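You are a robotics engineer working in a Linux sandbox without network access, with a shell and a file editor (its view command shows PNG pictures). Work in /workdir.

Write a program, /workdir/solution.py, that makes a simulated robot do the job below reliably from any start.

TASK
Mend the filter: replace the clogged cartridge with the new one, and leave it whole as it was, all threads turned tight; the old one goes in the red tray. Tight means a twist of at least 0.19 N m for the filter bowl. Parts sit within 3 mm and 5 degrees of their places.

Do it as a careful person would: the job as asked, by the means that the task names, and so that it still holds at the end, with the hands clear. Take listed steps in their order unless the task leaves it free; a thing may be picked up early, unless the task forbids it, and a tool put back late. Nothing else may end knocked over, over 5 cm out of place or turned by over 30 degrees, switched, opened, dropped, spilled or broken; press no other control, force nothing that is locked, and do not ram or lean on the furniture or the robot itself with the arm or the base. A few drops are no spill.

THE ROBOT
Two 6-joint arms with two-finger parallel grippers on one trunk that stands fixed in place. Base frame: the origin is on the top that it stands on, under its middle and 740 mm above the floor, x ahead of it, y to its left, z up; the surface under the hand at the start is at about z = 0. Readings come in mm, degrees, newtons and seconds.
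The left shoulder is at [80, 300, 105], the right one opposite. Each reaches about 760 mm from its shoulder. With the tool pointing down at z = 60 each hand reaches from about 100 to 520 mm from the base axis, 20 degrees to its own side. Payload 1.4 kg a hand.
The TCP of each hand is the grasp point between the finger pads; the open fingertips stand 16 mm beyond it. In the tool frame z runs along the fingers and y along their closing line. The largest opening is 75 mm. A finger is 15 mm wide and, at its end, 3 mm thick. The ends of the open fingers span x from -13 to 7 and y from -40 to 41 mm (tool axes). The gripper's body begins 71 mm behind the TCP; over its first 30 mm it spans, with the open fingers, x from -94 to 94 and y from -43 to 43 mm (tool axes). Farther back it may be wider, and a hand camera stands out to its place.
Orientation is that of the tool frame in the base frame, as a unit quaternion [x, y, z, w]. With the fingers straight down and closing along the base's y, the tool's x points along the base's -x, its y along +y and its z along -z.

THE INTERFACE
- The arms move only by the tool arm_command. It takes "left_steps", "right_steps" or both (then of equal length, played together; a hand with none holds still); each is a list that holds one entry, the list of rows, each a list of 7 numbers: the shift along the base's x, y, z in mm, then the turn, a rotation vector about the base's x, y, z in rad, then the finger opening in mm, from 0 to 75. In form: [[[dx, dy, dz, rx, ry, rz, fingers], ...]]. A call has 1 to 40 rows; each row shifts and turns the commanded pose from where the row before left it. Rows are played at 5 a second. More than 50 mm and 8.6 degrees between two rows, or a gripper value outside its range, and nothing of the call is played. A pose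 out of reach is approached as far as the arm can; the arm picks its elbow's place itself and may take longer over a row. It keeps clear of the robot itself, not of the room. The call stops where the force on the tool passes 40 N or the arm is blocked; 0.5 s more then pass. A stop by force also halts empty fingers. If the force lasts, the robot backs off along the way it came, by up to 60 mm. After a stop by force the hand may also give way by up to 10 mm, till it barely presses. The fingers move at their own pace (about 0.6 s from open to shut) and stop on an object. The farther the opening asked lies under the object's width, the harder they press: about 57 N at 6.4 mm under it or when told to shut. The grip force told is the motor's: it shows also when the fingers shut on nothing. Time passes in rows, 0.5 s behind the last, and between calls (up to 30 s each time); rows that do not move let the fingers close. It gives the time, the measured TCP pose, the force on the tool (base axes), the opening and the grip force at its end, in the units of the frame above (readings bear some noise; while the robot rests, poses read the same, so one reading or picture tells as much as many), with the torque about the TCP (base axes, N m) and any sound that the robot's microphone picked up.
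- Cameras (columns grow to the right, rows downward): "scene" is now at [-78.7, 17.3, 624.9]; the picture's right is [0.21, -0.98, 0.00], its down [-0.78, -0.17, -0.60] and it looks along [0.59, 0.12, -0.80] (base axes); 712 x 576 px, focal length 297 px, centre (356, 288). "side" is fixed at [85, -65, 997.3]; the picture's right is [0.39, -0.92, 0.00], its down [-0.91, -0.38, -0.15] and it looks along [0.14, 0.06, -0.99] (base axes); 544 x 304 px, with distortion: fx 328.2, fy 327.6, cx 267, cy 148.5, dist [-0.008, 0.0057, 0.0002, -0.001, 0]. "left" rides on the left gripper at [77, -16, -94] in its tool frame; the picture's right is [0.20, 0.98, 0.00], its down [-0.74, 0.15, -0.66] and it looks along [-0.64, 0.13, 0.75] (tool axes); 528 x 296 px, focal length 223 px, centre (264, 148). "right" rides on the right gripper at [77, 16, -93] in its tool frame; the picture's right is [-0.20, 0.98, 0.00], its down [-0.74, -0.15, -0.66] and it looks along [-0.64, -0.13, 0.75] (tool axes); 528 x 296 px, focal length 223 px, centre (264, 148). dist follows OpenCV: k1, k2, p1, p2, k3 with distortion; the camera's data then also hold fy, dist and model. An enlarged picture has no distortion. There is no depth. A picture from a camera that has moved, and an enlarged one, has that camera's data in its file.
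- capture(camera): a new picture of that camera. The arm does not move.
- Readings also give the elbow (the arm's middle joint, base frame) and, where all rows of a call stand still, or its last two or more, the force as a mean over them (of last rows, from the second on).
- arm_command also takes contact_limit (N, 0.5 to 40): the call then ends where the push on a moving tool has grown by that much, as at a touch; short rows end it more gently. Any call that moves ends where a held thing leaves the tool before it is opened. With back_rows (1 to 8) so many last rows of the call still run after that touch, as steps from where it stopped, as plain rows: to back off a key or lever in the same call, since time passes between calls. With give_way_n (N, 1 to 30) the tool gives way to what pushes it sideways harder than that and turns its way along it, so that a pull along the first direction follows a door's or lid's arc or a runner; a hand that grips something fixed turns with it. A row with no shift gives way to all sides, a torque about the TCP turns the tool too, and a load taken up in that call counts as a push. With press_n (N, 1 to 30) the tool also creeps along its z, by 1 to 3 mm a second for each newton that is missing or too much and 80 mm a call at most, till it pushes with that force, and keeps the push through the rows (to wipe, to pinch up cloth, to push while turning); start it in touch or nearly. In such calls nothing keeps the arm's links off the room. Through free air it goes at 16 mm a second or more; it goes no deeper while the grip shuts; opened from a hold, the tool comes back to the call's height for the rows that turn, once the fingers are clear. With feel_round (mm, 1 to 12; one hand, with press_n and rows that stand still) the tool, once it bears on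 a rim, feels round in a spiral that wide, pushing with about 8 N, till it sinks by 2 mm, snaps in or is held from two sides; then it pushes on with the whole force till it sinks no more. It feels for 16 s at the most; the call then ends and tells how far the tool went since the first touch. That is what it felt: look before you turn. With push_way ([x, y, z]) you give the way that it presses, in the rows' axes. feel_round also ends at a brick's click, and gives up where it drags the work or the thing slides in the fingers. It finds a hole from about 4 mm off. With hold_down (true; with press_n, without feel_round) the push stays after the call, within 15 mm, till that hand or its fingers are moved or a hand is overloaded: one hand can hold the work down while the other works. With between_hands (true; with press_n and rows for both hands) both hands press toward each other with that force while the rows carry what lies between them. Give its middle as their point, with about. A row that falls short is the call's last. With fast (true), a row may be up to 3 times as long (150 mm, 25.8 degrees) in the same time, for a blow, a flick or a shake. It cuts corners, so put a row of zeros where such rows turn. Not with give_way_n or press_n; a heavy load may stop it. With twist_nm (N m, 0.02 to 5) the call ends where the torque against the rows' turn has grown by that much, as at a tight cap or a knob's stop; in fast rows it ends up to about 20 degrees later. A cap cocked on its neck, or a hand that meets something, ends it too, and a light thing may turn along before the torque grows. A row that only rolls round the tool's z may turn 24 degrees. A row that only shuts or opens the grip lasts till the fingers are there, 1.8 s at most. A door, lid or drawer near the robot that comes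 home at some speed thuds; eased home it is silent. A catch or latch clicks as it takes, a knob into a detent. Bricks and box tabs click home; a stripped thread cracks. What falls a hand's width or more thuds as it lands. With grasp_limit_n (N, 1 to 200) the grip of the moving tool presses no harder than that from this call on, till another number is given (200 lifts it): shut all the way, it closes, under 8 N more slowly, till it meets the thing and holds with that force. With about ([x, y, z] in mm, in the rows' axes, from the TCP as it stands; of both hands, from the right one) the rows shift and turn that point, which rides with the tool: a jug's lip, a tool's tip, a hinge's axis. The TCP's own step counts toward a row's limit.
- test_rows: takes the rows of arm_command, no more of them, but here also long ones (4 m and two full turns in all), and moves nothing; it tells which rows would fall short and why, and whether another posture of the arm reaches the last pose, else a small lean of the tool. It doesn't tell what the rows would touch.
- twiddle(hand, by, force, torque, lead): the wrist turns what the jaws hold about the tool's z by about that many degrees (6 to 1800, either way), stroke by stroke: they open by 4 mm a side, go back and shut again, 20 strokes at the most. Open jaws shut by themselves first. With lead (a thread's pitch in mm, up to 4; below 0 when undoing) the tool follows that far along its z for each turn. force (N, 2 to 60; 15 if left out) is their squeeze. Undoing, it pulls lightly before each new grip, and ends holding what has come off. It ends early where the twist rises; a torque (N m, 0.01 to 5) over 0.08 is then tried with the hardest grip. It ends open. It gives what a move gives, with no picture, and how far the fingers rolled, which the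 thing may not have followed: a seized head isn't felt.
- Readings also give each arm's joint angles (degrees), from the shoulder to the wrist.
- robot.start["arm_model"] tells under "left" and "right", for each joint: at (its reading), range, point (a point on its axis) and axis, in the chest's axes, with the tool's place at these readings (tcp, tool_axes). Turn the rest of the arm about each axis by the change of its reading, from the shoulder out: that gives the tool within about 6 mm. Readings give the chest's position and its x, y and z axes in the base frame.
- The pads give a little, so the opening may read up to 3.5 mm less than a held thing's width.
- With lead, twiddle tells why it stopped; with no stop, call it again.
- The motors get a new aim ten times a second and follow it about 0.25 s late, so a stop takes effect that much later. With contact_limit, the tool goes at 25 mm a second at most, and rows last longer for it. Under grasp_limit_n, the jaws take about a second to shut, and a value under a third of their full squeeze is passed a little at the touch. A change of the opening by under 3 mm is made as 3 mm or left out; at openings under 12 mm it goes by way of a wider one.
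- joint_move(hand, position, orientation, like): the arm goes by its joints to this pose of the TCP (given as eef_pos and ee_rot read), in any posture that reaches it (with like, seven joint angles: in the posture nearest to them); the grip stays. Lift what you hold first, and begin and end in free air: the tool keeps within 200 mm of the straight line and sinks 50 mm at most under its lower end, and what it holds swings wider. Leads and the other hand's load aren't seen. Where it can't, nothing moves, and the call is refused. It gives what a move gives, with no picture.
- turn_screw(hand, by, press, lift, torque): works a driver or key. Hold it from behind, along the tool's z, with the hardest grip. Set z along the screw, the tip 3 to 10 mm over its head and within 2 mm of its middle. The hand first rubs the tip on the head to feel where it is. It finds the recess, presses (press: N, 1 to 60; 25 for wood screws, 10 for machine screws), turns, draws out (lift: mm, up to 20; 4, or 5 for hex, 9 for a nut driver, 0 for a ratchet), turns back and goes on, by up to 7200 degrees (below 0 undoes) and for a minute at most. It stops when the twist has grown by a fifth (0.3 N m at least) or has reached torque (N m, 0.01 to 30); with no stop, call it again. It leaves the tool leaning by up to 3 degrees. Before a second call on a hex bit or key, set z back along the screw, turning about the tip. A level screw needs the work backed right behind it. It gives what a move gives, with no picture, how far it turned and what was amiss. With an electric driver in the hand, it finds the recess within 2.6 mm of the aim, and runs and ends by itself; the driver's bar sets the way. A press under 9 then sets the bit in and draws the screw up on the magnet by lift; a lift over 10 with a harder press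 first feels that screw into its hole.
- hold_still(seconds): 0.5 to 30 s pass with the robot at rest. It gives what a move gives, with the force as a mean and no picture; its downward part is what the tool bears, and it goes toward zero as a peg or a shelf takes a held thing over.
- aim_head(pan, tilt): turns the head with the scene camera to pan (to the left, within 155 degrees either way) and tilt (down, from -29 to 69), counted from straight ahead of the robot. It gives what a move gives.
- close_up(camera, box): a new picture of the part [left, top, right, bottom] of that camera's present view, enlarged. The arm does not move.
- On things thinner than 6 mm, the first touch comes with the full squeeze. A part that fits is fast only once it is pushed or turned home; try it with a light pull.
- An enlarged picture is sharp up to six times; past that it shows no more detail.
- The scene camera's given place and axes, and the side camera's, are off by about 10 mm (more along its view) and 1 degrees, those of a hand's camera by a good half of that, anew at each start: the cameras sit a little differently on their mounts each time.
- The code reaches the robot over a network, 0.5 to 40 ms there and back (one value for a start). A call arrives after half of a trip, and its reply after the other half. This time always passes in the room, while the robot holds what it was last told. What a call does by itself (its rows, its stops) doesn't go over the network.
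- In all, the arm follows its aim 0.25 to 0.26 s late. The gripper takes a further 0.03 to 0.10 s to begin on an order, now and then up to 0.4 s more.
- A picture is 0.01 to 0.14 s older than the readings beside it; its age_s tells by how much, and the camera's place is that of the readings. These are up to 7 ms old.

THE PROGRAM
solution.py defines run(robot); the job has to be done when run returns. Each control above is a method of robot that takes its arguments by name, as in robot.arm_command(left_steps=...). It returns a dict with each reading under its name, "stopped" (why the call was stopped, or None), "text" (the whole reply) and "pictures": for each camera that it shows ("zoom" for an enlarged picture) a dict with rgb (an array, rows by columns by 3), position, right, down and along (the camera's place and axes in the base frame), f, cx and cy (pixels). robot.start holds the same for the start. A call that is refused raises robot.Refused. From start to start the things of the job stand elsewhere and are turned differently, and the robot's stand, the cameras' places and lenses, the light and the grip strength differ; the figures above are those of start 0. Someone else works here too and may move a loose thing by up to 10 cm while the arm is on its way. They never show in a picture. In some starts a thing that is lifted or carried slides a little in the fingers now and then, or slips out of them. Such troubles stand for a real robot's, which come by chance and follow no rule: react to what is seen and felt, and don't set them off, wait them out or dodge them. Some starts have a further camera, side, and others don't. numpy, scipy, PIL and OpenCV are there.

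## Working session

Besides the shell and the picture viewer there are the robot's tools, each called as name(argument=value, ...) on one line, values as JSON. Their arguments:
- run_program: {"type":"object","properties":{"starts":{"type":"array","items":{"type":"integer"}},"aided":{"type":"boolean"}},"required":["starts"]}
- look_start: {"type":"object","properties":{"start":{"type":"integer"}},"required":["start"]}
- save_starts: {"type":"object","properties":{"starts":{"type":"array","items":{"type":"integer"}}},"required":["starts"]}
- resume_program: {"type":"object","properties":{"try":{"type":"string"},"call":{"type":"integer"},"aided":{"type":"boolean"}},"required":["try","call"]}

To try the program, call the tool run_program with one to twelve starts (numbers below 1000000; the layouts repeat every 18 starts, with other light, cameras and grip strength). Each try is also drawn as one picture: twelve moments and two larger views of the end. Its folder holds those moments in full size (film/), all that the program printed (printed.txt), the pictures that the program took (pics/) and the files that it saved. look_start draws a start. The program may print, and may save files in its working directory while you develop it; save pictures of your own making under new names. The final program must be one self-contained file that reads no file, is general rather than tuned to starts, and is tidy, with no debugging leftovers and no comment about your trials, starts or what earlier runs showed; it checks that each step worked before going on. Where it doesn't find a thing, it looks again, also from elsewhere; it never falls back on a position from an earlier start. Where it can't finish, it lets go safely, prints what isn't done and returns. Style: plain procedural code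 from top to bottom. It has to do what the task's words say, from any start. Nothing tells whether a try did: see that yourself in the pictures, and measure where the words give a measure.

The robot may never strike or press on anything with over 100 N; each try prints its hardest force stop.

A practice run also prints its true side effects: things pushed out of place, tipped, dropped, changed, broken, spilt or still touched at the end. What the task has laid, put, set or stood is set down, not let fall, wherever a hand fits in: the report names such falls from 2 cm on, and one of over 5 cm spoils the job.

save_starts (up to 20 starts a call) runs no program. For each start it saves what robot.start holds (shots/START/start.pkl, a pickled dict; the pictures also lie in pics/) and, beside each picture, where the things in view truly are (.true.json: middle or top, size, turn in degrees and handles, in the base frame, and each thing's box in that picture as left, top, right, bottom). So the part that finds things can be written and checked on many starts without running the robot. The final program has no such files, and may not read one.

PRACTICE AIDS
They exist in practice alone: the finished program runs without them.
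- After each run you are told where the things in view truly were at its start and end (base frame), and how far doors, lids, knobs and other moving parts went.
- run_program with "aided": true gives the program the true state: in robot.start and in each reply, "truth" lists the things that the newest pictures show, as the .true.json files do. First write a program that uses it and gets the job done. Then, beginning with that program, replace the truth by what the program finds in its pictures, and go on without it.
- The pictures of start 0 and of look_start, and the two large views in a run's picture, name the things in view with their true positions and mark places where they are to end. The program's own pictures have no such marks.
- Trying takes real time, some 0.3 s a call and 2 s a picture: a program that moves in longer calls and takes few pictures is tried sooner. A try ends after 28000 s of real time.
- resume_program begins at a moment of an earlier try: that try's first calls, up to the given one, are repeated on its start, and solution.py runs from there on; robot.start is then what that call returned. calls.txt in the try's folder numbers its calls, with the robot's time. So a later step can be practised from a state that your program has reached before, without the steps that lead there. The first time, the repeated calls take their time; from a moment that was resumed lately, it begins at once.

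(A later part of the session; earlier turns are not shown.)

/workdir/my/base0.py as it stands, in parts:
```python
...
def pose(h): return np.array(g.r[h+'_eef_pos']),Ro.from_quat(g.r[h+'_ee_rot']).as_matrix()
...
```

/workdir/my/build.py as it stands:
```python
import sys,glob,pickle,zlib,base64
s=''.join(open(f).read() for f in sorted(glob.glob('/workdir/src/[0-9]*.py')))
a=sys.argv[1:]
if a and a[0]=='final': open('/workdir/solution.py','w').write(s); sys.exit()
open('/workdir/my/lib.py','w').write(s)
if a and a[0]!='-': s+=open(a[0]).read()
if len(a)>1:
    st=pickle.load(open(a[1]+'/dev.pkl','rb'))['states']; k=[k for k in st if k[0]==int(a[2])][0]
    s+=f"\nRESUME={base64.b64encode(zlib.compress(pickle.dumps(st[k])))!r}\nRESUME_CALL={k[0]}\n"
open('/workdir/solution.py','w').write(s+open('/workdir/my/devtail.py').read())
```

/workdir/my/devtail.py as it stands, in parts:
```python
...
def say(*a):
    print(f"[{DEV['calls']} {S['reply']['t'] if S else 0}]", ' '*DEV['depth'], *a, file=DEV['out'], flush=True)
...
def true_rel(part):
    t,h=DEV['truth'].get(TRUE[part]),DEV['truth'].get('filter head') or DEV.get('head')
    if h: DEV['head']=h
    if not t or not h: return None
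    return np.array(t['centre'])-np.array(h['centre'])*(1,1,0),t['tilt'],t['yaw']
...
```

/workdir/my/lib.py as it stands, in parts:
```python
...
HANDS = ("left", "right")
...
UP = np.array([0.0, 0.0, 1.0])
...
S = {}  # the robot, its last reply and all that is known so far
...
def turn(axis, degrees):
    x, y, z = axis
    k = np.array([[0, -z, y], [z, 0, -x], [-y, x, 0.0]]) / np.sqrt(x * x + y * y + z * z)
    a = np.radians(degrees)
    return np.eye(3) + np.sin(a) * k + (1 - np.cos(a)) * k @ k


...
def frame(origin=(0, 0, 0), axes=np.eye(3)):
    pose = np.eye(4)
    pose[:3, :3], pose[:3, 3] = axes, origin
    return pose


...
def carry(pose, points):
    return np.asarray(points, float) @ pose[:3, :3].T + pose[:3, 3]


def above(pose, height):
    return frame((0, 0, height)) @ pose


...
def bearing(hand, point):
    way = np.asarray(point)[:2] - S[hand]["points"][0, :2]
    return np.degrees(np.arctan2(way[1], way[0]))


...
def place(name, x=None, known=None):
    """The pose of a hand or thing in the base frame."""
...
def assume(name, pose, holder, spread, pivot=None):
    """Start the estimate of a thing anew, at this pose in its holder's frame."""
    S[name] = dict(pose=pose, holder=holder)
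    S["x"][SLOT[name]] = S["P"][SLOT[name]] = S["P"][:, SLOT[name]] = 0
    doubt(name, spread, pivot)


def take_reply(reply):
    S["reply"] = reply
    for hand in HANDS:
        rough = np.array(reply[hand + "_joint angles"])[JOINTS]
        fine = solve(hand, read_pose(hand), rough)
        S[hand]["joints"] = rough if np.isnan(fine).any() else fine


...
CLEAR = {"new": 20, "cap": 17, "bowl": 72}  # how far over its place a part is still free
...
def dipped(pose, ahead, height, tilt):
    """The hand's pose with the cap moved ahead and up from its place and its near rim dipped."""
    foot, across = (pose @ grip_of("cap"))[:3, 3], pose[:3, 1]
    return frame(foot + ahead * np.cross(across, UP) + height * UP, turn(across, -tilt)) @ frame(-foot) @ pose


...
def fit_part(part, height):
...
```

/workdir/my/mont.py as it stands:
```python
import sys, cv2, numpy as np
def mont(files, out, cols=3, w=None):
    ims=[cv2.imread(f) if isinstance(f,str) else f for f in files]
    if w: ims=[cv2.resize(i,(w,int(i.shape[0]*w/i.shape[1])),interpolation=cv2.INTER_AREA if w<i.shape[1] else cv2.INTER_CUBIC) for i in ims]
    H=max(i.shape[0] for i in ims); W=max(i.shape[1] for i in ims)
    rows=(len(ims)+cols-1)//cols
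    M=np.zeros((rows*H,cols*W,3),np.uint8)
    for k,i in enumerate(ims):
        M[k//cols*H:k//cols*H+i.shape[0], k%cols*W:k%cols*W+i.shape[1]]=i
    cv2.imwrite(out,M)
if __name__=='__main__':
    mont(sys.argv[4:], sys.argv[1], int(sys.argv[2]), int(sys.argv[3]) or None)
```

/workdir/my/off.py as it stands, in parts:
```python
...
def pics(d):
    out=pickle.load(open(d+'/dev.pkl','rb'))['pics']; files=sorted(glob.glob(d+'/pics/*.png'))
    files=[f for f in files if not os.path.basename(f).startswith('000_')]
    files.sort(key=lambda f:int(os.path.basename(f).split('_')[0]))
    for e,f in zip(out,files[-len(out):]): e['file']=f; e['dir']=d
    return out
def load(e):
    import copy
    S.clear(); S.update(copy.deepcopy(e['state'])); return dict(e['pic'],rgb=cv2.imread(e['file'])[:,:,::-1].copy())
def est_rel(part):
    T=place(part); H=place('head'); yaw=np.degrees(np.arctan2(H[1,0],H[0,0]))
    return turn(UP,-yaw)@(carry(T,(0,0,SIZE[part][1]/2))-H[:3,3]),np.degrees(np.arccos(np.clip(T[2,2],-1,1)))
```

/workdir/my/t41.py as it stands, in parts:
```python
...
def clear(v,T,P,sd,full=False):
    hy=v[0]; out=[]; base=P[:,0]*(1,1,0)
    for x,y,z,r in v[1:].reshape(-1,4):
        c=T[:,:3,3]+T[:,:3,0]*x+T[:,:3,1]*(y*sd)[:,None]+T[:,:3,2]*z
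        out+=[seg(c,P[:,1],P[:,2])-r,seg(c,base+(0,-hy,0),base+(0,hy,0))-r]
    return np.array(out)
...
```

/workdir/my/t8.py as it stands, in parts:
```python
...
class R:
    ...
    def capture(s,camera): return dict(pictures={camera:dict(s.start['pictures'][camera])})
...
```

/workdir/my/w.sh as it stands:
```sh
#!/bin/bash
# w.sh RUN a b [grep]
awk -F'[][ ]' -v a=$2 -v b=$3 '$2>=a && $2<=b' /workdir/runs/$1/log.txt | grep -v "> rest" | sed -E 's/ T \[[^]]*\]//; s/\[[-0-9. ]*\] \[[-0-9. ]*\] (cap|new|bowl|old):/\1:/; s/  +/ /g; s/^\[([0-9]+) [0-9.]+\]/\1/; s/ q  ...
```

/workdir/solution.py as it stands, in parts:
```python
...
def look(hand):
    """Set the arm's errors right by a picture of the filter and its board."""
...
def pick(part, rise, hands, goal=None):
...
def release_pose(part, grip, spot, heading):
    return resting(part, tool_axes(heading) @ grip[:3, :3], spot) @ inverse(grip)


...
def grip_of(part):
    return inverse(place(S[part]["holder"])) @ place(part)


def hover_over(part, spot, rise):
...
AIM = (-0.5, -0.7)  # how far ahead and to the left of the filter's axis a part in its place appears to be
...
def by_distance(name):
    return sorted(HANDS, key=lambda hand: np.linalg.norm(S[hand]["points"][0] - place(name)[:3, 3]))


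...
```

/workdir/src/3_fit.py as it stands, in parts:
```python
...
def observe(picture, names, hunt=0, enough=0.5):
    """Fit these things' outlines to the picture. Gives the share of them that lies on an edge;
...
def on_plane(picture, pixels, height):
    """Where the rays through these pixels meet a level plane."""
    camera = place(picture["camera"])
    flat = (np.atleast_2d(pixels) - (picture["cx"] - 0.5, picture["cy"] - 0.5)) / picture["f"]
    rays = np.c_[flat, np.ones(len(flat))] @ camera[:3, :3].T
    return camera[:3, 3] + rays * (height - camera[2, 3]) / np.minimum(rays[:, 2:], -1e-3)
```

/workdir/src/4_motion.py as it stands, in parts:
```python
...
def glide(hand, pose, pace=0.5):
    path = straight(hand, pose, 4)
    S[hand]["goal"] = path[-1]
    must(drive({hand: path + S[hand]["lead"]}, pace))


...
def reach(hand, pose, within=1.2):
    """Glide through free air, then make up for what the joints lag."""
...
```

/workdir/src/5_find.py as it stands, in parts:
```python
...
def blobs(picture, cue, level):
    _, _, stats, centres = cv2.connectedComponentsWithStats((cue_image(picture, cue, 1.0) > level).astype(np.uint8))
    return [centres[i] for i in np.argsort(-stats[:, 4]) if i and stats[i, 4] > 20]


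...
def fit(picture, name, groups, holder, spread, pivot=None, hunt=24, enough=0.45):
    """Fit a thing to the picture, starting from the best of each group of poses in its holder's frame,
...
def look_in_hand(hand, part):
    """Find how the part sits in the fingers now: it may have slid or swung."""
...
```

```bash
cd /workdir/my; ./w.sh 045_start308 208 308 . 150 | grep -v "set_fingers\|scene \['\(tray\|head\|bowl\|old\)"
```

```text
208 observe 208 right ['new'] share 0.75 new: est [ 0.5 -0.8 90.8] tilt 0.5 ERR [-0.5 0.2 -0.2] true tilt 0
208 observe 208 right ['new'] share 0.75 new: est [ 0.5 -0.8 91. ] tilt 0.5 ERR [-0.5 0.2 -0. ] true tilt 0
208 observe 208 right ['new'] share 0.40 new: est [ 0.1 0. 100. ] tilt 0.0 ERR [-0.9 1. 9. ] true tilt 0
208 > fit_part cap 118
208 > stand_up cap
208 > pick cap 30
211 observe 211 right ['head', 'board'] share 1.00 [-1.2 -0.3 1. ] [0. 0.2 0.1]
212 observe 212 right ['cap'] share 0.94 cap: est [ 50. -268.5 20.4] tilt 0.4 ERR [-0. 1.5 0.4] true tilt 0
214 reach(2) right at [ 348.5 -324.3 50.8] off [ 0.5 -1.1 -2.1] [-0. -0. -0.1] F [2.3, -0.7, 0.9] w 65.9 0.1
215 reach(1) right at [ 348.1 -323.9 36.3] off [ 0.1 -0.7 0.4] [ 0.1 -0.3 -0.2] F [1.3, -0.4, 0.7] w 65.9 0.0
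217 reach(2) right at [ 347.6 -323.3 31.2] off [-0.4 -0.1 -0.7] [ 0. -0. -0.2] F [-1.1, -0.1, 0.1] w 65.9 0.1
220 observe 220 right ['cap'] share 0.98 cap: est [ 47.2 -268.5 48.1] tilt 0.7 ERR [0.2 1.5 1.1] true tilt 1
222 observe 222 right ['head', 'board'] share 0.99 [-0. 0.4 -0.1] [-0.1 -0.1 -0.1]
223 observe 223 right ['cap'] share 0.94 cap: est [ 0.8 -3.7 148.2] tilt 0.5 ERR [-0.2 -0.7 0.2] true tilt 1
225 reach(2) right at [295.2 -65.5 154.8] off [-0. -1. -0.5] [ 0. 0.1 -0.2] F [0.0, -0.4, 0.7] w 38.9 46.8
226 reach(1) right at [295.2 -64.9 151.3] off [ 0. -0.4 0. ] [ 0.1 0. -0.1] F [0.5, 0.4, 0.9] w 38.9 47.1
230 reach(1) right at [300.1 -58.8 141.9] off [0.1 0.8 0.1] [ 0.6 -0.6 0.3] F [-2.7, -3.0, -1.1] w 38.6 45.8
232 press(1) right at [300.9 -58.3 139.4] off [0.8 1.3 3. ] [ 0.5 -0.8 0.3] F [0.8, 0.3, 4.2] w 38.6 46.5
233 press(1) right at [300.9 -58.2 139. ] off [0.8 1.4 2.7] [ 0.5 -0.8 0.3] F [1.5, 1.4, 8.4] w 38.6 46.1
234 press(1) right at [302.2 -59. 138.1] off [2.2 0.6 1.8] [ 0.3 -0.7 0.1] F [-0.6, -1.0, 11.2] w 38.6 46.6
235 press(1) right at [302.1 -58.8 137.5] off [2. 0.8 1.2] [ 0.2 -1. 0.2] F [-0.3, 0.3, 17.3] w 38.6 45.9
236 press(1) right at [302.2 -60.2 135.5] off [ 2.2 -0.6 -0.8] [-0.1 -0.6 0.2] F [-3.3, -0.8, 21.5] w 38.6 46.2
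237 press(1) right at [301. -61.6 131.6] off [ 0.9 -2. -4.7] [-1. -0.4 0.2] F [-1.2, -0.4, 24.6] w 38.6 45.7
238 press(1) right at [302.4 -59.1 138.4] off [2.3 0.5 2.1] [ 0.4 -0.7 0.1] F [-1.9, -1.5, 2.6] w 38.6 45.3
241 observe 241 right ['head', 'board'] share 0.92 [-0.7 0.6 -0.2] [-0. 0. 0.1]
242 observe 242 right ['cap'] share 0.41 cap: est [ 0.6 -0.4 128.5] tilt 0.1 ERR [-0.4 -1.4 0.5] true tilt 10
242 observe 242 right ['cap'] share 0.47 cap: est [ 0.5 -0.2 131.8] tilt 0.3 ERR [-0.5 -1.2 3.8] true tilt 10
242 observe 242 right ['cap'] share 0.48 cap: est [ 0.4 -0.5 132.4] tilt 0.2 ERR [-0.6 -1.5 4.4] true tilt 10
242 TROUBLE the cap does not sit in its place
242 > take_stock
245 > search tray
245 > find_tray scene
248 observe 248 scene ['cap'] share 0.56 cap: est [ 0.3 0.4 126.8] tilt 0.2 ERR [-0.7 -0.6 -1.2] true tilt 10
248 observe 248 scene ['cap'] share 0.57 cap: est [ 0.1 0.4 127.1] tilt 0.1 ERR [-0.9 -0.6 -0.9] true tilt 10
248 observe 248 scene ['cap'] share 0.56 cap: est [ -0.1 0.4 127.4] tilt 0.2 ERR [-1.1 -0.6 -0.6] true tilt 10
250 observe 250 right ['head', 'board'] share 0.97 [-0.3 -0.4 0.1] [-0. 0. -0.]
251 observe 251 right ['cap'] share 0.40 cap: est [ 0.1 0. 126. ] tilt 0.1 ERR [-0.9 -1. -2. ] true tilt 10
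251 observe 251 right ['cap'] share 0.40 cap: est [ 0.1 0. 130.5] tilt 0.1 ERR [-0.9 -1. 2.5] true tilt 10
251 observe 251 right ['cap'] share 0.46 cap: est [ 0.2 -0.1 132.4] tilt 0.1 ERR [-0.8 -1.1 4.4] true tilt 10
253 > remove_bowl
253 > fit_part cap 118
253 > stand_up cap
253 > pick cap 25
256 observe 256 right ['head', 'board'] share 0.93 [ 0.5 -0. 0.1] [ 0.1 -0. -0.1]
257 observe 257 right ['cap'] share 0.56 cap: est [ 0.3 0.1 128.2] tilt 0.2 ERR [-0.7 -0.9 0.2] true tilt 10
257 observe 257 right ['cap'] share 0.57 cap: est [ 0.2 -0. 128.4] tilt 0.2 ERR [-0.8 -1. 0.4] true tilt 10
257 observe 257 right ['cap'] share 0.53 cap: est [ 0.1 -0.1 128.7] tilt 0.2 ERR [-0.9 -1.1 0.7] true tilt 10
259 reach(2) right at [300.7 -58.2 160.2] off [-0.1 0.2 -1.1] [ 0. -0. -0.1] F [1.3, -0.1, 0.2] w 65.6 0.0
260 reach(1) right at [300.5 -58.7 142.8] off [-0.3 -0.4 -1.5] [-0. 0.1 -0.2] F [0.8, 0.6, 0.6] w 65.6 0.0
261 reach(1) right at [300.8 -58.5 139.7] off [ 0.1 -0.2 -0.6] [ 0. 0. -0.3] F [0.8, -0.1, 0.8] w 65.6 0.1
264 observe 264 right ['cap'] share 0.97 cap: est [ 3.6 0.8 153. ] tilt 9.0 ERR [ 1.6 -0.2 -1. ] true tilt 10
264 observe 264 right ['cap'] share 0.99 cap: est [ 2.9 0.2 153.8] tilt 10.1 ERR [ 0.9 -0.8 -0.2] true tilt 10
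266 observe 266 right ['head', 'board'] share 0.97 [ 0.3 -0.2 -0.7] [-0.1 0. -0. ]
267 observe 267 right ['cap'] share 1.00 cap: est [ 1.7 -1.6 146.5] tilt 1.0 ERR [0.7 0.4 0.5] true tilt 1
267 observe 267 right ['cap'] share 1.00 cap: est [ 1.8 -1.5 146.4] tilt 0.9 ERR [0.8 0.5 0.4] true tilt 1
270 reach(3) right at [293.1 -66.7 153.2] off [ 0.2 0.1 -0.2] [0.2 0.2 0.1] F [0.1, -0.9, -0.9] w 38.6 45.9
271 reach(1) right at [292.5 -66.3 149.7] off [-0.4 0.5 0.3] [0.2 0. 0.2] F [0.9, 0.9, 0.5] w 38.6 46.8
279 reach(5) right at [300.9 -58.2 142.6] off [3.3 4. 1.3] [ 0.8 -0.7 -0.1] F [2.0, 1.5, 1.0] w 38.1 43.9
281 press(1) right at [301.4 -57.3 136.7] off [3.8 4.9 1. ] [ 0.9 -1.2 -0. ] F [0.8, 2.1, 3.8] w 38.1 44.1
282 press(1) right at [301.4 -58.4 136. ] off [3.9 3.8 0.2] [ 0.6 -0.9 0. ] F [1.1, -0.8, 6.3] w 38.1 44.1
283 press(1) right at [299.5 -60.6 134.4] off [ 1.9 1.7 -1.4] [ 0.1 -0.6 0.1] F [0.2, 0.6, 9.6] w 38.1 44.0
284 press(1) right at [282.8 -78.1 105.1] off [-14.8 -15.9 -30.7] [-6.2 5.2 -0. ] F [-0.2, -0.4, 6.9] w 38.1 42.9
285 press(1) right at [ 262. -100.5 84.8] off [-35.6 -38.3 -51. ] [-13.1 11.4 0.5] F [-0.8, -2.2, 0.0] w 38.1 43.2
286 press(1) right at [ 260.6 -104.2 76.7] off [-37. -42. -59.1] [-14.9 12.4 0.5] F [0.9, 2.2, 1.2] w 38.1 43.2
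287 TEXT ['heard: thud']
287 press(1) right at [289.6 -69.7 125. ] off [ -7.9 -7.5 -10.8] [-3.1 2.5 0.2] F [-1.6, -1.0, -0.5] w 38.1 43.2
290 observe 290 right ['head', 'board'] share 0.95 [-0.1 0.3 0. ] [ 0. -0. 0.1]
291 observe 291 right ['cap'] share 0.16 cap: est [ 0.1 0. 126. ] tilt 0.1 ERR [-90.9 -58. 106. ] true tilt 180
291 observe 291 right ['cap'] share 0.18 cap: est [ 0.1 0. 130.5] tilt 0.1 ERR [-90.9 -58. 110.5] true tilt 180
291 observe 291 right ['cap'] share 0.10 cap: est [ 0.1 0. 135. ] tilt 0.1 ERR [-90.9 -58. 115. ] true tilt 180
291 TROUBLE the cap does not sit in its place
291 > take_stock
294 > search tray
294 > find_tray scene
297 observe 297 scene ['cap'] share 0.07 cap: est [ 0.1 0. 126. ] tilt 0.1 ERR [-90.9 -58. 106. ] true tilt 180
297 observe 297 scene ['cap'] share 0.06 cap: est [ 0.1 0. 130.5] tilt 0.1 ERR [-90.9 -58. 110.5] true tilt 180
297 observe 297 scene ['cap'] share 0.05 cap: est [ 0.1 0. 135. ] tilt 0.1 ERR [-90.9 -58. 115. ] true tilt 180
297 > search cap
298 observe 298 scene ['cap'] share 0.07 cap: est [ 0.1 0. 126. ] tilt 0.1 ERR [-90.9 -58. 106. ] true tilt 180
298 observe 298 scene ['cap'] share 0.06 cap: est [ 0.1 0. 130.5] tilt 0.1 ERR [-90.9 -58. 110.5] true tilt 180
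298 observe 298 scene ['cap'] share 0.05 cap: est [ 0.1 0. 135. ] tilt 0.1 ERR [-90.9 -58. 115. ] true tilt 180
300 observe 300 scene ['cap'] share 1.00 cap: est [91.9 59.2 19.8] tilt 0.2 ERR [ 0.9 1.2 -0.2] true tilt 180
300 observe 300 scene ['cap'] share 0.40 cap: est [78.8 61.2 31.9] tilt 90.0 ERR [-12.2 3.2 11.9] true tilt 180
300 observe 300 scene ['cap'] share 0.53 cap: est [83.8 61.2 31.7] tilt 45.0 ERR [-7.2 3.2 11.7] true tilt 180
300 observe 300 scene ['cap'] share 0.40 cap: est [87.5 56.3 31.9] tilt 90.0 ERR [-3.5 -1.7 11.9] true tilt 180
300 observe 300 scene ['cap'] share 0.42 cap: est [70.1 66.1 31.9] tilt 90.0 ERR [-20.9 8.1 11.9] true tilt 180
301 observe 301 scene ['cap'] share 0.80 cap: est [91.1 59.2 19.8] tilt 179.6 ERR [ 0.1 1.2 -0.2] true tilt 180
303 observe 303 scene ['new'] share 0.11 new: est [ 0.1 0. 91. ] tilt 0.1 ERR [-170.9 90. 63. ] true tilt 89
303 observe 303 scene ['new'] share 0.10 new: est [ 0.1 0. 95.5] tilt 0.1 ERR [-170.9 90. 67.5] true tilt 89
303 observe 303 scene ['new'] share 0.10 new: est [ 0.1 0. 100. ] tilt 0.1 ERR [-170.9 90. 72. ] true tilt 89
303 > search new
304 observe 304 scene ['new'] share 0.11 new: est [ 0.1 0. 91. ] tilt 0.1 ERR [-170.9 90. 63. ] true tilt 89
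304 observe 304 scene ['new'] share 0.10 new: est [ 0.1 0. 95.5] tilt 0.1 ERR [-170.9 90. 67.5] true tilt 89
304 observe 304 scene ['new'] share 0.11 new: est [ 0.1 0. 100. ] tilt 0.1 ERR [-170.9 90. 72. ] true tilt 89
306 observe 306 scene ['new'] share 0.15 new: est [169.1 -98.7 46.8] tilt 0.0 ERR [-1.9 -8.7 18.8] true tilt 89
306 observe 306 scene ['new'] share 0.87 new: est [170.8 -88.4 27.8] tilt 90.0 ERR [-0.2 1.6 -0.2] true tilt 89
306 observe 306 scene ['new'] share 0.25 new: est [144.1 -88.7 47.9] tilt 45.0 ERR [-26.9 1.3 19.9] true tilt 89
306 observe 306 scene ['new'] share 0.45 new: est [160.5 -93.7 27.8] tilt 90.0 ERR [-10.5 -3.7 -0.2] true tilt 89
306 observe 306 scene ['new'] share 0.87 new: est [170.8 -88.4 27.8] tilt 90.0 ERR [-0.2 1.6 -0.2] true tilt 89
306 > remove_bowl
306 > fit_part new 56
306 > stand_up new
306 > pick new 50
```

```bash
cd /workdir/my; ./w.sh 045_start306 213 262 "'cap'|'new'|reach|press" 130 | awk '!s[$1]++' | sed 's/observe [0-9]* right//; s/ right at//'; echo ...; ./w.sh 045_start306 556 581 "'cap'|'new'|reach|press" 130 | awk '!s[$1]++'| sed 's/observe [0-9]* right//; s/ right at//'
```

```text
215  ['new'] share 0.75 new: est [ 0.3 -0.5 90.8] tilt 0.3 ERR [ 0.3 -0.5 -0.2] true tilt 0
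219  ['cap'] share 0.96 cap: est [124.8 -92.8 19.5] tilt 0.3 ERR [ 0.8 0.2 -0.5] true tilt 0
221 reach(2) [366.1 -95.7 51.4] off [-1. -0.5 -1. ] [-0.4 0.1 -0. ] F [1.3, 0.9, 0.6] w 65.7 0.0
222 reach(1) [367.2 -95. 36. ] off [0.1 0.2 0.6] [ 0. -0.3 0. ] F [-0.5, -1.6, 0.5] w 65.7 0.0
223 reach(1) [367.1 -95.1 32.4] off [0. 0.1 1. ] [ 0. -0.3 0. ] F [0.0, 0.0, 0.9] w 65.7 0.1
226  ['cap'] share 1.00 cap: est [124.6 -94.4 45.4] tilt 1.1 ERR [ 0.6 -0.4 -0.6] true tilt 1
229  ['cap'] share 0.93 cap: est [ -0.8 -0.4 149.9] tilt 2.4 ERR [ 0.2 -2.4 1.9] true tilt 1
231 reach(2) [237.7 -8.9 154.7] off [-0. 0.1 -0.5] [-0.4 0.1 -0.4] F [0.4, 1.6, 1.6] w 38.2 45.2
233 reach(2) [237.4 -9. 150.6] off [-0.3 0. -0.6] [-0.1 -0.2 0. ] F [0.3, -0.8, -1.5] w 38.2 45.5
239  ['cap'] share 0.94 cap: est [ 0.7 -0.1 150.7] tilt 1.1 ERR [-0.3 -2.1 0.7] true tilt 2
240 reach(1) [238.2 -8.3 154.9] off [ 0.2 0.6 -0.1] [0.1 0.1 0.2] F [0.8, -0.1, 0.1] w 38.2 45.2
241 reach(1) [238.3 -9. 151.4] off [ 0.4 -0.1 0.4] [0.1 0.2 0.1] F [-0.1, 1.2, 1.6] w 38.2 45.4
247  ['cap'] share 0.89 cap: est [ 1.3 -0.5 150.3] tilt 0.6 ERR [-0.7 -2.5 0.3] true tilt 3
249 reach(2) [237.4 -9.4 154. ] off [-0.1 0.4 -0.5] [-0. 0.1 0.2] F [0.5, 1.7, -0.3] w 38.2 44.8
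250 reach(1) [237.1 -9.7 150.2] off [-0.4 0.1 -0.3] [-0.1 0.2 0.3] F [0.1, 0.4, 0.3] w 38.2 45.1
256  ['cap'] share 0.98 cap: est [ 0.7 -1. 149.4] tilt 0.4 ERR [-0.3 -2. 1.4] true tilt 4
257 reach(1) [239.6 -7.3 154.4] off [-0.2 1.3 -0.2] [ 0.1 -0.3 0.2] F [0.5, 1.9, 0.7] w 38.2 45.6
258 reach(1) [239.3 -8.1 150.7] off [-0.4 0.4 0.1] [ 0.1 -0.3 0.1] F [-1.1, -0.7, -0.2] w 38.2 45.0
...
558  ['cap'] share 0.90 cap: est [ 0.1 0.5 154.1] tilt 0.9 ERR [-0.9 -2.5 0.1] true tilt 3
559 reach(1) [236.4 -12.3 156.2] off [-0.4 0.6 0.8] [ 0.1 -0.1 0. ] F [-0.7, 0.1, -0.4] w 37.8 44.2
561 reach(2) [237.2 -13.3 151.7] off [ 0.5 -0.4 0.3] [ 0. -0.1 -0.1] F [-0.4, 1.3, 0.7] w 37.8 44.6
568 reach(4) [240. -6.4 142.5] off [-0.5 0.4 1.2] [-0. -0. -0.1] F [1.5, 2.1, 0.5] w 37.8 43.3
570 press(1) [240.2 -7. 140.4] off [-0.3 -0.2 3. ] [ 0.2 -0.2 -0. ] F [-0.9, 0.1, 3.4] w 37.8 44.0
571 press(1) [238.4 -7.3 139.5] off [-2.1 -0.5 2. ] [0. 0.2 0.1] F [-1.1, 0.3, 8.6] w 37.8 44.1
572 press(1) [238.3 -8.1 137. ] off [-2.2 -1.3 -0.4] [-0.3 0.4 0. ] F [0.6, 1.6, 13.3] w 37.8 43.7
573 press(1) [236.9 -9.2 136. ] off [-3.6 -2.4 -1.4] [-0.5 1. 0.2] F [-0.8, -0.4, 16.6] w 37.8 43.8
574 press(1) [235.4 -10.4 133.9] off [-5.1 -3.6 -3.6] [-1. 1.4 0.2] F [1.2, -0.4, 20.6] w 37.8 43.3
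575 press(1) [235.1 -10.4 130.1] off [-5.4 -3.6 -7.3] [-1.5 2. 0.1] F [0.4, 0.1, 23.2] w 37.8 44.1
576 press(1) [238. -7.1 138. ] off [-2.5 -0.3 0.6] [ 0.1 0.7 -0.1] F [0.7, 2.1, 3.5] w 37.8 43.9
580  ['cap'] share 0.69 cap: est [ 0.7 -0.9 124.8] tilt 0.5 ERR [ 0.7 0.1 -1.2] true tilt 0
```

```bash
cd /workdir; cat my/e43.py; cat > my/e45.py <<'E'

def peek(tag):
    S['robot'].capture(camera='right'); c,n=true_rel('cap'),true_rel('new'); e=est_rel('cap'); R=turn(UP,-bearing('right',place('head')[:3,3]))
    say('PEEK',tag,'cap',c and (R@c[0],c[1]),'est',R@e[0],round(e[1]),'new',n and (R@n[0],n[1]),'F',S['reply']['right_contact_force'])
def hook_on(hand, pose):
    reach(hand, dipped(pose, -0.5, CLEAR["cap"] + 4, 21), 1.5)
    reach(hand, dipped(pose, -0.5, CLEAR["cap"], 21), 0.8); peek('over')
    for ahead, tilt in ((-0.5, 21), (2.5, 21), (2.5, 0)):
        glide(hand, dipped(pose, ahead, -1, tilt), 0.25); peek((ahead,tilt))
    left = place(hand)[2, 3] - pose[2, 3]; say('PEEK left',left)
    if left < 6.2:
        reach(hand, above(pose, left - 0.5), 1.5)
    return left < 6.2
def resumed():
    take_reply(S['robot'].r.start) if 'left_eef_pos' in S['robot'].r.start else None
    fit_part('cap',118)
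E
python3 my/build.py my/e45.py runs/045_start306 215; cd my; python3 - <<'E'
from off import *
P=pics('/workdir/runs/045_start320'); ims=[]
for e in P[:7]:
    p=load(e)
    if e['stack'][-1]!='find_filter': continue
    b=blobs(p,'blue',0.12); print(e['n'],[(np.round(x),on_plane(p,x,40)[0].round()) for x in b])
    ims.append(p['rgb'][:,:,::-1])
cv2.imwrite('m.png',np.hstack([ims[0],ims[3]]))
E
```

```text
def resumed():
    global ATTEMPTS
    ATTEMPTS=5
    work()
1 [(array([425., 262.]), array([295.,  42.,  40.])), (array([427., 107.]), array([895., 256.,  40.])), (array([452., 182.]), array([588.,  67.,  40.])), (array([512., 199.]), array([ 599., -102.,   40.])), (array([493., 193.]), array([597., -49.,  40.]))]
4 [(array([340., 300.]), array([289.,  40.,  40.])), (array([286., 169.]), array([867., 261.,  40.])), (array([335., 222.]), array([578.,  66.,  40.]))]
7 [(array([418., 307.]), array([294.,  40.,  40.])), (array([411., 166.]), array([881., 251.,  40.])), (array([439., 230.]), array([585.,  66.,  40.]))]
10 [(array([262., 323.]), array([284.,  42.,  40.])), (array([150., 207.]), array([858., 272.,  40.])), (array([229., 246.]), array([572.,  68.,  40.]))]
```

resume_program(try="045_start306", call=215, aided=true)

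```text
start 306: the program ran to its end; ended at 337 s after 52 calls; force stops 0; side effects: none; picture: runs/046_start306/film.png
truly, at the start (base frame, mm): new cartridge middle [211.0, -148.0, 47.0], turned 58.0 degrees; centring cap middle [250.0, 0.0, 126.0], turned -90.0 degrees; filter bowl middle [250.0, 0.0, 98.0], turned -90.0 degrees; clogged cartridge middle [250.0, 0.0, 91.0], turned -90.0 degrees; scrap tray top [260.0, 205.0, 16.0], turned -90.0 degrees; teal t-shirt middle [389.0, -408.0, 29.0], its own corners (two of the hem, then the upper outer ends) [[443.0, -392.0, 1.0], [431.0, -455.0, 1.0], [397.0, -508.0, 2.0], [344.0, -392.0, 1.0]], the middle of its top edge [394.0, -462.0, 27.0], 21% lying open; red tray middle [260.0, 205.0, 27.0], turned -90.0 degrees; yellow t-shirt middle [476.0, 456.0, 35.0], its own corners (two of the hem, then the upper outer ends) [[572.0, 470.0, 2.0], [485.0, 490.0, 2.0], [400.0, 523.0, 1.0], [515.0, 369.0, 1.0]], the middle of its top edge [390.0, 406.0, 9.0], 22% lying open; filter leaflet middle [567.0, 15.0, 133.0], turned -89.0 degrees; filter parts board middle [295.0, 0.0, 12.0], turned -90.0 degrees; filter head middle [250.0, 0.0, 42.0], turned -90.0 degrees
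truly, at the end (base frame, mm): new cartridge middle [251.0, -1.0, 91.0], turned 70.0 degrees; centring cap middle [251.0, 0.0, 126.0], turned -165.0 degrees; filter bowl middle [291.0, -262.0, 53.0], turned -96.0 degrees; clogged cartridge middle [259.0, 206.0, 51.0], turned 87.0 degrees; scrap tray top [260.0, 205.0, 16.0], turned -90.0 degrees; filter head middle [251.0, 0.0, 42.0], turned -90.0 degrees; filter parts board middle [295.0, 0.0, 12.0], turned -90.0 degrees; red tray middle [260.0, 205.0, 27.0], turned -90.0 degrees; yellow t-shirt middle [476.0, 456.0, 35.0], its own corners (two of the hem, then the upper outer ends) [[572.0, 470.0, 2.0], [485.0, 490.0, 2.0], [400.0, 523.0, 1.0], [515.0, 369.0, 1.0]], the middle of its top edge [390.0, 406.0, 9.0], 22% lying open; filter leaflet middle [567.0, 15.0, 133.0], turned -89.0 degrees
```

View /workdir/my/m.png

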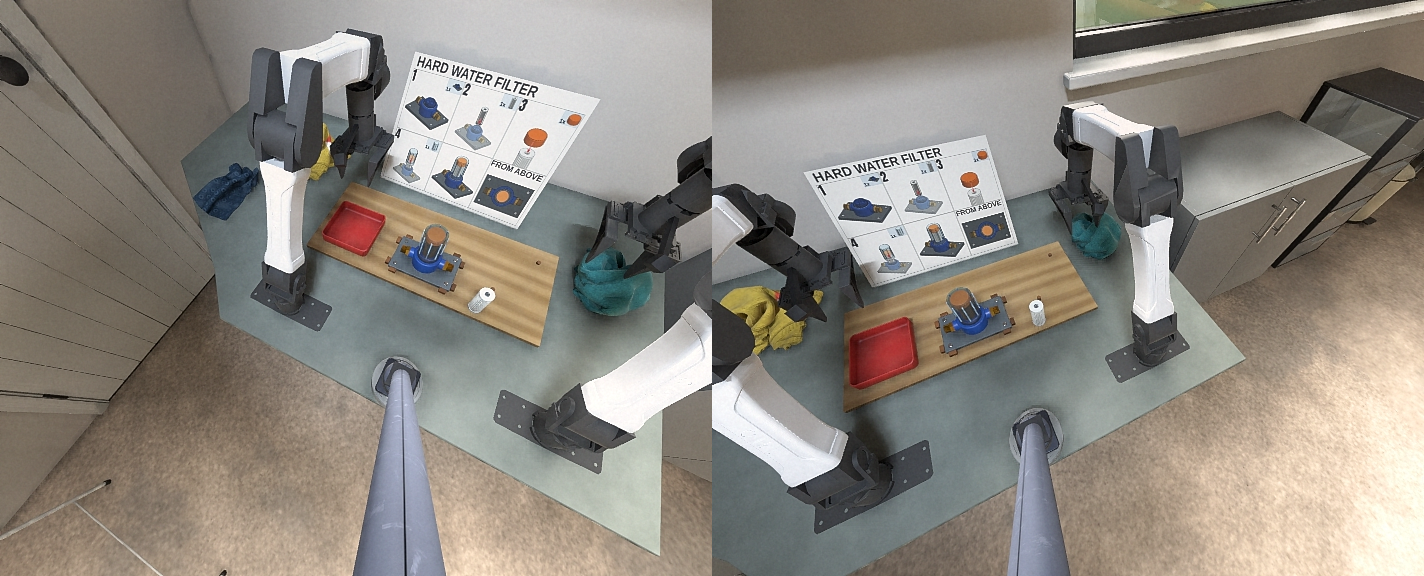

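```bash
cd /workdir; grep PEEK runs/046_start306/log.txt | sed -E 's/^\[([0-9]+) [0-9.]+\] +PEEK/\1/; s/array//g; s/  +/ /g' | cut -c1-170
```

```text
234 over cap (([ -3.3, 1.5, 141. ]), 22) est [ -4. -0.4 142.1] 21 new (([ 0., 0., 91.]), 0) F [-0.1, 0.3, 0.0]
236 (-0.5, 21) cap (([ -2.4, 2. , 140. ]), 24) est [ -3.2 -0.4 140.4] 23 new (([ 0., 0., 91.]), 0) F [-0.4, -2.4, 10.5]
238 (2.5, 21) cap (([ -2.4, 2. , 140. ]), 23) est [ -3.1 -0.3 140.4] 23 new (([ 0., 0., 91.]), 0) F [-2.4, -2.4, 6.8]
240 (2.5, 0) cap (([ 1.2, 1.9, 135. ]), 2) est [ 0.8 0.2 134.6] 1 new (([ 0., 0., 91.]), 0) F [-2.5, -1.2, 3.0]
240 left 8.575395843395171
248 over cap (([ -4.1, 1. , 142. ]), 22) est [ -3.5 -0.8 142.4] 21 new (([ 0., 0., 91.]), 0) F [-0.7, -0.9, -0.5]
250 (-0.5, 21) cap (([ -3.6, 0.1, 131. ]), 22) est [ -3. -1.3 131. ] 22 new (([ 0., 0., 91.]), 0) F [-0.7, -0.6, 5.5]
252 (2.5, 21) cap (([ -3.6, 0.1, 131. ]), 22) est [ -2.9 -1.3 130.9] 22 new (([ 0.9, 0.5, 91. ]), 0) F [-1.5, -2.4, 3.6]
254 (2.5, 0) cap (([ 7.2, -0.3, 132. ]), 3) est [ 7.4 -1.4 132. ] 2 new (([ 3.6, -0.1, 93. ]), 8) F [0.0, -0.6, 1.0]
254 left 5.8311963657084505
```

```bash
cd /workdir/my; cat > a2.py <<'E'
from off import *
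import copy
from multiprocessing import Pool
def one(d):
    P=pics(d); out=[]
    for e,e2 in zip(P,P[1:]):
        if e['stack'][-2:]==['fit_part','look'] and e2['stack'][-1]=='look_in_hand' and e['state']['cap']['holder'] in HANDS and 'new cartridge' in e['truth'] and 'centring cap' in e['truth']:
            p2=load(e2); p=dict(e['pic'],rgb=cv2.imread(e['file'])[:,:,::-1].copy()); hand=S['cap']['holder']
            fit.__globals__['take_picture']=lambda *a:p2
            look_in_hand(hand,'cap')
            R=turn(UP,-np.degrees(np.arctan2(-place(hand)[1,0],-place(hand)[0,0])))
            T=e['truth']; true=R@(np.array(T['centring cap']['centre'])-T['new cartridge']['centre']-35*UP)
            def err(top): return R@(carry(place('cap'),8*UP)-top)-true
            r=[*err(carry(place('head'),126*UP))]
            base=copy.deepcopy(S)
            for sp in ([0.3,0.3,0.3,0.3,0.3,4],[1,1,0.5,1,1,4],[2,2,1,2,2,4]):
                S.clear(); S.update(copy.deepcopy(base)); assume('new',frame(56*UP),'head',sp)
                sh=observe(p,['new'],0,0.3); r+=[*err(carry(place('new'),70*UP)),sh]
            out.append(r)
            if len(out)>=3: break
    return d,np.array(out)
if __name__=='__main__':
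    A=[]
    for d,o in Pool(2).imap(one,sorted(glob.glob('/workdir/runs/045_*')+glob.glob('/workdir/runs/041_*'))):
        if len(o): print(d[-3:],len(o),o.mean(0)); A.append(o.mean(0))
    A=np.array(A); np.set_printoptions(precision=2); print(A.mean(0)); print(A.std(0))
E
OMP_NUM_THREADS=1 python3 a2.py
```

```text
208 2 [-0.5 -1.1 -0.4 -0.5 -0.8 -0.4  0.5 -1.4 -0.4 -0.6  0.5 -1.7  0.4 -0.8  0.7]
209 3 [-2.2 -0.6  0.9 -2.1 -0.6  0.8  0.6 -1.7 -0.6  0.8  0.6 -1.  -0.6  0.6  0.7]
210 1 [-1.3 -0.2 -1.2 -1.1 -0.1 -1.2  0.7 -0.3  0.  -1.2  0.7  0.1  0.  -1.3  0.8]
212 3 [-2.  -0.2  1.8 -1.9  0.2  1.6  0.7 -1.9  0.3  1.6  0.7 -1.7  0.3  1.4  0.7]
213 1 [-2.2  0.1  1.  -2.1  0.1  1.1  0.6 -3.   0.1  0.9  0.7 -4.5  1.1  0.7  0.8]
214 1 [-1.1 -0.6  0.1 -1.  -0.1  0.   0.7 -1.2  0.2 -0.   0.7 -1.2  0.2 -0.2  0.8]
215 3 [-0.9  0.1  0.6 -0.9 -0.1  0.5  0.7 -0.8 -0.2  0.5  0.7 -0.7 -0.2  0.4  0.7]
216 3 [ 0.1 -1.1 -0.2  0.1 -0.9 -0.3  0.6 -0.2 -0.7 -0.3  0.6 -0.9 -0.7 -0.5  0.7]
217 1 [ 1.6 -0.3 -1.8  1.5 -0.3 -1.9  0.6  1.3 -0.3 -1.9  0.6  1.  -0.2 -2.2  0.7]
218 3 [ 0.2 -1.2  0.   0.2 -1.  -0.1  0.5  0.2 -0.8 -0.1  0.6 -0.9 -0.4 -0.4  0.7]
219 1 [ 0.7 -1.4 -1.9  0.6 -1.3 -1.9  0.6  0.3 -1.2 -1.9  0.6 -1.7 -1.4 -2.2  0.7]
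306 3 [-1.9 -0.6  1.4 -1.9 -0.3  1.3  0.7 -2.1 -0.1  1.3  0.7 -1.6 -0.1  1.2  0.7]
307 3 [-0.2 -0.1 -0.1 -0.2  0.2 -0.2  0.7 -0.6  0.3 -0.3  0.7 -2.5  1.2 -0.8  0.7]
308 3 [ 0.9 -1.3  6.3  1.  -0.9  6.3  0.4  0.6 -0.   6.2  0.5 -0.7  0.   6.   0.6]
309 2 [-0.1 -0.5 -0.6  0.  -0.3 -0.7  0.6 -0.1 -0.1 -0.8  0.6 -2.9  0.6 -1.2  0.6]
313 3 [-0.2 -0.  -0.4 -0.3 -0.1 -0.4  0.6 -0.5 -0.2 -0.4  0.7 -1.  -0.1 -0.6  0.7]
315 2 [-0.4 -0.3 -0.8 -0.4 -0.4 -0.8  0.6 -0.3 -0.4 -0.9  0.6 -2.1  0.5 -1.2  0.6]
316 1 [-2.6 -0.6  1.2 -2.3 -0.4  1.2  0.6 -1.4 -0.1  1.2  0.7 -0.3 -0.3  1.2  0.7]
320 1 [ 0.1 -0.8 -1.4  0.1 -0.7 -1.4  0.6 -0.1 -0.6 -1.4  0.6 -2.4 -0.8 -1.7  0.8]
321 2 [-1.1 -1.2  0.4 -1.2 -1.1  0.4  0.5 -2.  -1.   0.3  0.6 -3.3 -0.8  0.   0.8]
322 1 [-0.8 -1.6  0.8 -0.8 -1.3  0.7  0.6 -1.3 -1.1  0.6  0.8 -1.1 -1.2  0.5  0.8]
323 1 [ 0.1 -0.4 -0.2  0.1 -0.5 -0.2  0.6 -0.  -0.9 -0.3  0.6 -0.3 -1.1 -0.4  0.7]
[-0.63 -0.64  0.26 -0.6  -0.5   0.19  0.61 -0.74 -0.35  0.15  0.64 -1.43 -0.17 -0.07  0.7 ]
[1.08 0.5  1.64 1.01 0.46 1.66 0.07 1.   0.45 1.63 0.06 1.18 0.67 1.67 0.05]
```

```bash
cd /workdir; cat > my/e46.py <<'E'

WAYS=dict(A=[(-0.5,-1,21),(2.5,-1,21),(2.5,-1,0)],B=[(-3,-1,21),(2.5,-1,21),(2.5,-1,0)],
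 C=[(-3.5,6,21),(1.5,6,21),(1.5,-1,21),(1.5,-1,0)],D=[(-2,-1,21),(1,-1,21),(1,-1,0)])
OFFS=((0,0),(1.5,0),(-1.5,0),(0,1.5),(0,-1.5),(1,1),(1,-1))
def peek():
    S['robot'].capture(camera='right'); c,n=true_rel('cap'),true_rel('new'); R=turn(UP,-bearing('right',place('head')[:3,3]))
    return ((R@c[0]).round(1).tolist(),c[1],n and n[1])
def resumed():
    part,height='cap',118
    spot, rise = carry(place("head"), height * UP), CLEAR[part] + 8
    hand = pick(part, 30, by_distance("tray")[::-1], (spot, rise))
    look_in_hand(hand, part)
    heading = hover_over(part, spot, rise)
    for miss in OFFS:
      for name,way in WAYS.items():
        look(hand); look_in_hand(hand, part)
        spot = carry(place("head"), height * UP) + turn(UP, heading) @ (*np.add(AIM, miss), 0)
        pose = release_pose(part, grip_of(part), spot, heading)
        reach(hand, dipped(pose, way[0][0], CLEAR["cap"] + 4, 21), 1.5)
        reach(hand, dipped(pose, way[0][0], CLEAR["cap"], 21), 0.8)
        for step in way: glide(hand, dipped(pose, *step), 0.25)
        left = place(hand)[2, 3] - pose[2, 3]; a=peek()
        say('TRIAL',name,miss,round(left,1),a)
        if left < 6.2: reach(hand, above(pose, left - 0.5), 1.5)
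        glide(hand, above(pose, rise))
E
cat > my/multi.py <<'E'
import sys,pickle,zlib,base64,subprocess
subprocess.run(['python3','my/build.py',sys.argv[1]]); s=open('solution.py').read(); M={}
for a in sys.argv[2:]:
    d,c=a.split(':'); st=pickle.load(open(f'runs/{d}/dev.pkl','rb'))['states']; k=[k for k in st if k[0]==int(c)][0]
    M[tuple(st[k]['reply']['right_eef_pos'])]=(base64.b64encode(zlib.compress(pickle.dumps(st[k]))),k[0])
s+=f'''
MULTI={M!r}
_run2=run
def run(robot):
    global RESUME,RESUME_CALL
    RESUME,RESUME_CALL=MULTI[min(MULTI,key=lambda k:np.abs(np.subtract(k,robot.start['right_eef_pos'])).sum())]
    _run2(robot)
'''
open('solution.py','w').write(s)
E
python3 my/multi.py my/e46.py 045_start306:215 045_start308:208 045_start313:211 045_start320:226; ls -la solution.py
```

```text
-rw-r--r-- 1 agent agent 357969 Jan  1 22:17 solution.py
```

resume_program(try="045_start306", call=215, aided=true)

```text
start 306: the program ran to its end; ended at 657 s after 365 calls; force stops 0; side effects: centring cap is still touched; picture: runs/047_start306/film.png
truly, at the start (base frame, mm): new cartridge middle [211.0, -148.0, 47.0], turned 58.0 degrees; centring cap middle [250.0, 0.0, 126.0], turned -90.0 degrees; filter bowl middle [250.0, 0.0, 98.0], turned -90.0 degrees; clogged cartridge middle [250.0, 0.0, 91.0], turned -90.0 degrees; scrap tray top [260.0, 205.0, 16.0], turned -90.0 degrees; teal t-shirt middle [389.0, -408.0, 29.0], its own corners (two of the hem, then the upper outer ends) [[443.0, -392.0, 1.0], [431.0, -455.0, 1.0], [397.0, -508.0, 2.0], [344.0, -392.0, 1.0]], the middle of its top edge [394.0, -462.0, 27.0], 21% lying open; red tray middle [260.0, 205.0, 27.0], turned -90.0 degrees; yellow t-shirt middle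 [476.0, 456.0, 35.0], its own corners (two of the hem, then the upper outer ends) [[572.0, 470.0, 2.0], [485.0, 490.0, 2.0], [400.0, 523.0, 1.0], [515.0, 369.0, 1.0]], the middle of its top edge [390.0, 406.0, 9.0], 22% lying open; filter leaflet middle [567.0, 15.0, 133.0], turned -89.0 degrees; filter parts board middle [295.0, 0.0, 12.0], turned -90.0 degrees; filter head middle [250.0, 0.0, 42.0], turned -90.0 degrees
truly, at the end (base frame, mm): new cartridge middle [252.0, 1.0, 119.0], turned 74.0 degrees; centring cap middle [252.0, 1.0, 154.0], turned -166.0 degrees; filter bowl middle [291.0, -262.0, 53.0], turned -96.0 degrees; clogged cartridge middle [259.0, 206.0, 51.0], turned 87.0 degrees; scrap tray top [260.0, 205.0, 16.0], turned -90.0 degrees; filter head middle [251.0, 0.0, 42.0], turned -90.0 degrees; filter parts board middle [295.0, 0.0, 12.0], turned -90.0 degrees; red tray middle [260.0, 205.0, 27.0], turned -90.0 degrees; yellow t-shirt middle [476.0, 456.0, 35.0], its own corners (two of the hem, then the upper outer ends) [[572.0, 470.0, 2.0], [485.0, 490.0, 2.0], [400.0, 523.0, 1.0], [515.0, 369.0, 1.0]], the middle of its top edge [390.0, 406.0, 9.0], 22% lying open; filter leaflet middle [567.0, 15.0, 133.0], turned -89.0 degrees
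```

resume_program(try="045_start308", call=208, aided=true)

```text
start 308: the program ran to its end; ended at 376 s after 84 calls; force stops 0; side effects: centring cap is still touched; picture: runs/048_start308/film.png
truly, at the start (base frame, mm): new cartridge middle [328.0, -241.0, 47.0], turned -56.0 degrees; centring cap middle [300.0, -50.0, 126.0], turned -90.0 degrees; filter bowl middle [300.0, -50.0, 98.0], turned -90.0 degrees; clogged cartridge middle [300.0, -50.0, 91.0], turned -90.0 degrees; scrap tray top [310.0, 155.0, 16.0], turned -90.0 degrees; yellow t-shirt middle [526.0, 406.0, 35.0], its own corners (two of the hem, then the upper outer ends) [[622.0, 420.0, 2.0], [535.0, 440.0, 2.0], [450.0, 473.0, 1.0], [565.0, 319.0, 1.0]], the middle of its top edge [440.0, 356.0, 9.0], 22% lying open; red tray middle [310.0, 155.0, 27.0], turned -90.0 degrees; teal t-shirt middle [439.0, -458.0, 29.0], its own corners (two of the hem, then the upper outer ends) [[493.0, -442.0, 1.0], [481.0, -505.0, 1.0], [447.0, -558.0, 2.0], [394.0, -442.0, 1.0]], the middle of its top edge [444.0, -512.0, 27.0], 21% lying open; filter parts board middle [345.0, -50.0, 12.0], turned -90.0 degrees; filter head middle [300.0, -50.0, 42.0], turned -90.0 degrees; filter leaflet middle [608.0, -49.0, 133.0], turned -85.0 degrees
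truly, at the end (base frame, mm): new cartridge middle [298.0, -53.0, 101.0], turned -25.0 degrees; centring cap middle [293.0, -57.0, 137.0], turned -7.0 degrees; filter bowl middle [409.0, -186.0, 53.0], turned -93.0 degrees; clogged cartridge middle [309.0, 156.0, 51.0], turned 87.0 degrees; scrap tray top [310.0, 155.0, 16.0], turned -90.0 degrees; filter head middle [301.0, -50.0, 42.0], turned -90.0 degrees; filter parts board middle [345.0, -50.0, 12.0], turned -90.0 degrees; red tray middle [310.0, 155.0, 27.0], turned -90.0 degrees; filter leaflet middle [608.0, -49.0, 133.0], turned -85.0 degrees; yellow t-shirt middle [526.0, 406.0, 35.0], its own corners (two of the hem, then the upper outer ends) [[622.0, 420.0, 2.0], [535.0, 440.0, 2.0], [450.0, 473.0, 1.0], [565.0, 319.0, 1.0]], the middle of its top edge [440.0, 356.0, 9.0], 22% lying open; teal t-shirt middle [439.0, -458.0, 29.0], its own corners (two of the hem, then the upper outer ends) [[493.0, -442.0, 1.0], [481.0, -505.0, 1.0], [447.0, -558.0, 2.0], [394.0, -442.0, 1.0]], the middle of its top edge [444.0, -512.0, 27.0], 21% lying open
^^^^^^^
  File "solution.py", line 1751, in g
    n=DEV['calls']; r=f(hand,*a,**k); show(hand,f"{name}({DEV['calls']-n})"); return r
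                      ~^^^^^^^^^^^^^
  File "solution.py", line 660, in reach
    raise Trouble("something is in the way")
<run_path>.Trouble: something is in the way
```

resume_program(try="045_start313", call=211, aided=true)

```text
start 313: the program ran to its end; ended at 498 s after 204 calls; force stops 0; side effects: centring cap is still touched; picture: runs/049_start313/film.png
truly, at the start (base frame, mm): new cartridge middle [246.0, -207.0, 47.0], turned 12.0 degrees; centring cap middle [250.0, 50.0, 126.0], turned -90.0 degrees; filter bowl middle [250.0, 50.0, 98.0], turned -90.0 degrees; clogged cartridge middle [250.0, 50.0, 91.0], turned -90.0 degrees; scrap tray top [260.0, 255.0, 16.0], turned -90.0 degrees; teal t-shirt middle [389.0, -358.0, 29.0], its own corners (two of the hem, then the upper outer ends) [[443.0, -342.0, 1.0], [431.0, -405.0, 1.0], [397.0, -458.0, 2.0], [344.0, -342.0, 1.0]], the middle of its top edge [394.0, -412.0, 27.0], 21% lying open; red tray middle [260.0, 255.0, 27.0], turned -90.0 degrees; yellow t-shirt middle [476.0, 506.0, 35.0], its own corners (two of the hem, then the upper outer ends) [[572.0, 520.0, 2.0], [485.0, 540.0, 2.0], [400.0, 573.0, 1.0], [515.0, 419.0, 1.0]], the middle of its top edge [390.0, 456.0, 9.0], 22% lying open; filter parts board middle [295.0, 50.0, 12.0], turned -90.0 degrees; filter head middle [250.0, 50.0, 42.0], turned -90.0 degrees; filter leaflet middle [567.0, 43.0, 133.0], turned -89.0 degrees
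truly, at the end (base frame, mm): new cartridge middle [259.0, 65.0, 106.0], turned 49.0 degrees; centring cap middle [251.0, 50.0, 145.0], turned -89.0 degrees; filter bowl middle [329.0, -132.0, 53.0], turned -92.0 degrees; clogged cartridge middle [257.0, 254.0, 51.0], turned 109.0 degrees; scrap tray top [260.0, 255.0, 16.0], turned -90.0 degrees; filter head middle [250.0, 50.0, 42.0], turned -90.0 degrees; filter parts board middle [295.0, 50.0, 12.0], turned -90.0 degrees; red tray middle [260.0, 255.0, 27.0], turned -90.0 degrees; yellow t-shirt middle [476.0, 506.0, 35.0], its own corners (two of the hem, then the upper outer ends) [[572.0, 520.0, 2.0], [485.0, 540.0, 2.0], [400.0, 573.0, 1.0], [515.0, 419.0, 1.0]], the middle of its top edge [390.0, 456.0, 9.0], 22% lying open; filter leaflet middle [567.0, 43.0, 133.0], turned -89.0 degrees; teal t-shirt middle [389.0, -358.0, 29.0], its own corners (two of the hem, then the upper outer ends) [[443.0, -342.0, 1.0], [431.0, -405.0, 1.0], [397.0, -458.0, 2.0], [344.0, -342.0, 1.0]], the middle of its top edge [394.0, -412.0, 27.0], 21% lying open
^^^^^^^
  File "solution.py", line 1751, in g
    n=DEV['calls']; r=f(hand,*a,**k); show(hand,f"{name}({DEV['calls']-n})"); return r
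                      ~^^^^^^^^^^^^^
  File "solution.py", line 660, in reach
    raise Trouble("something is in the way")
<run_path>.Trouble: something is in the way
```

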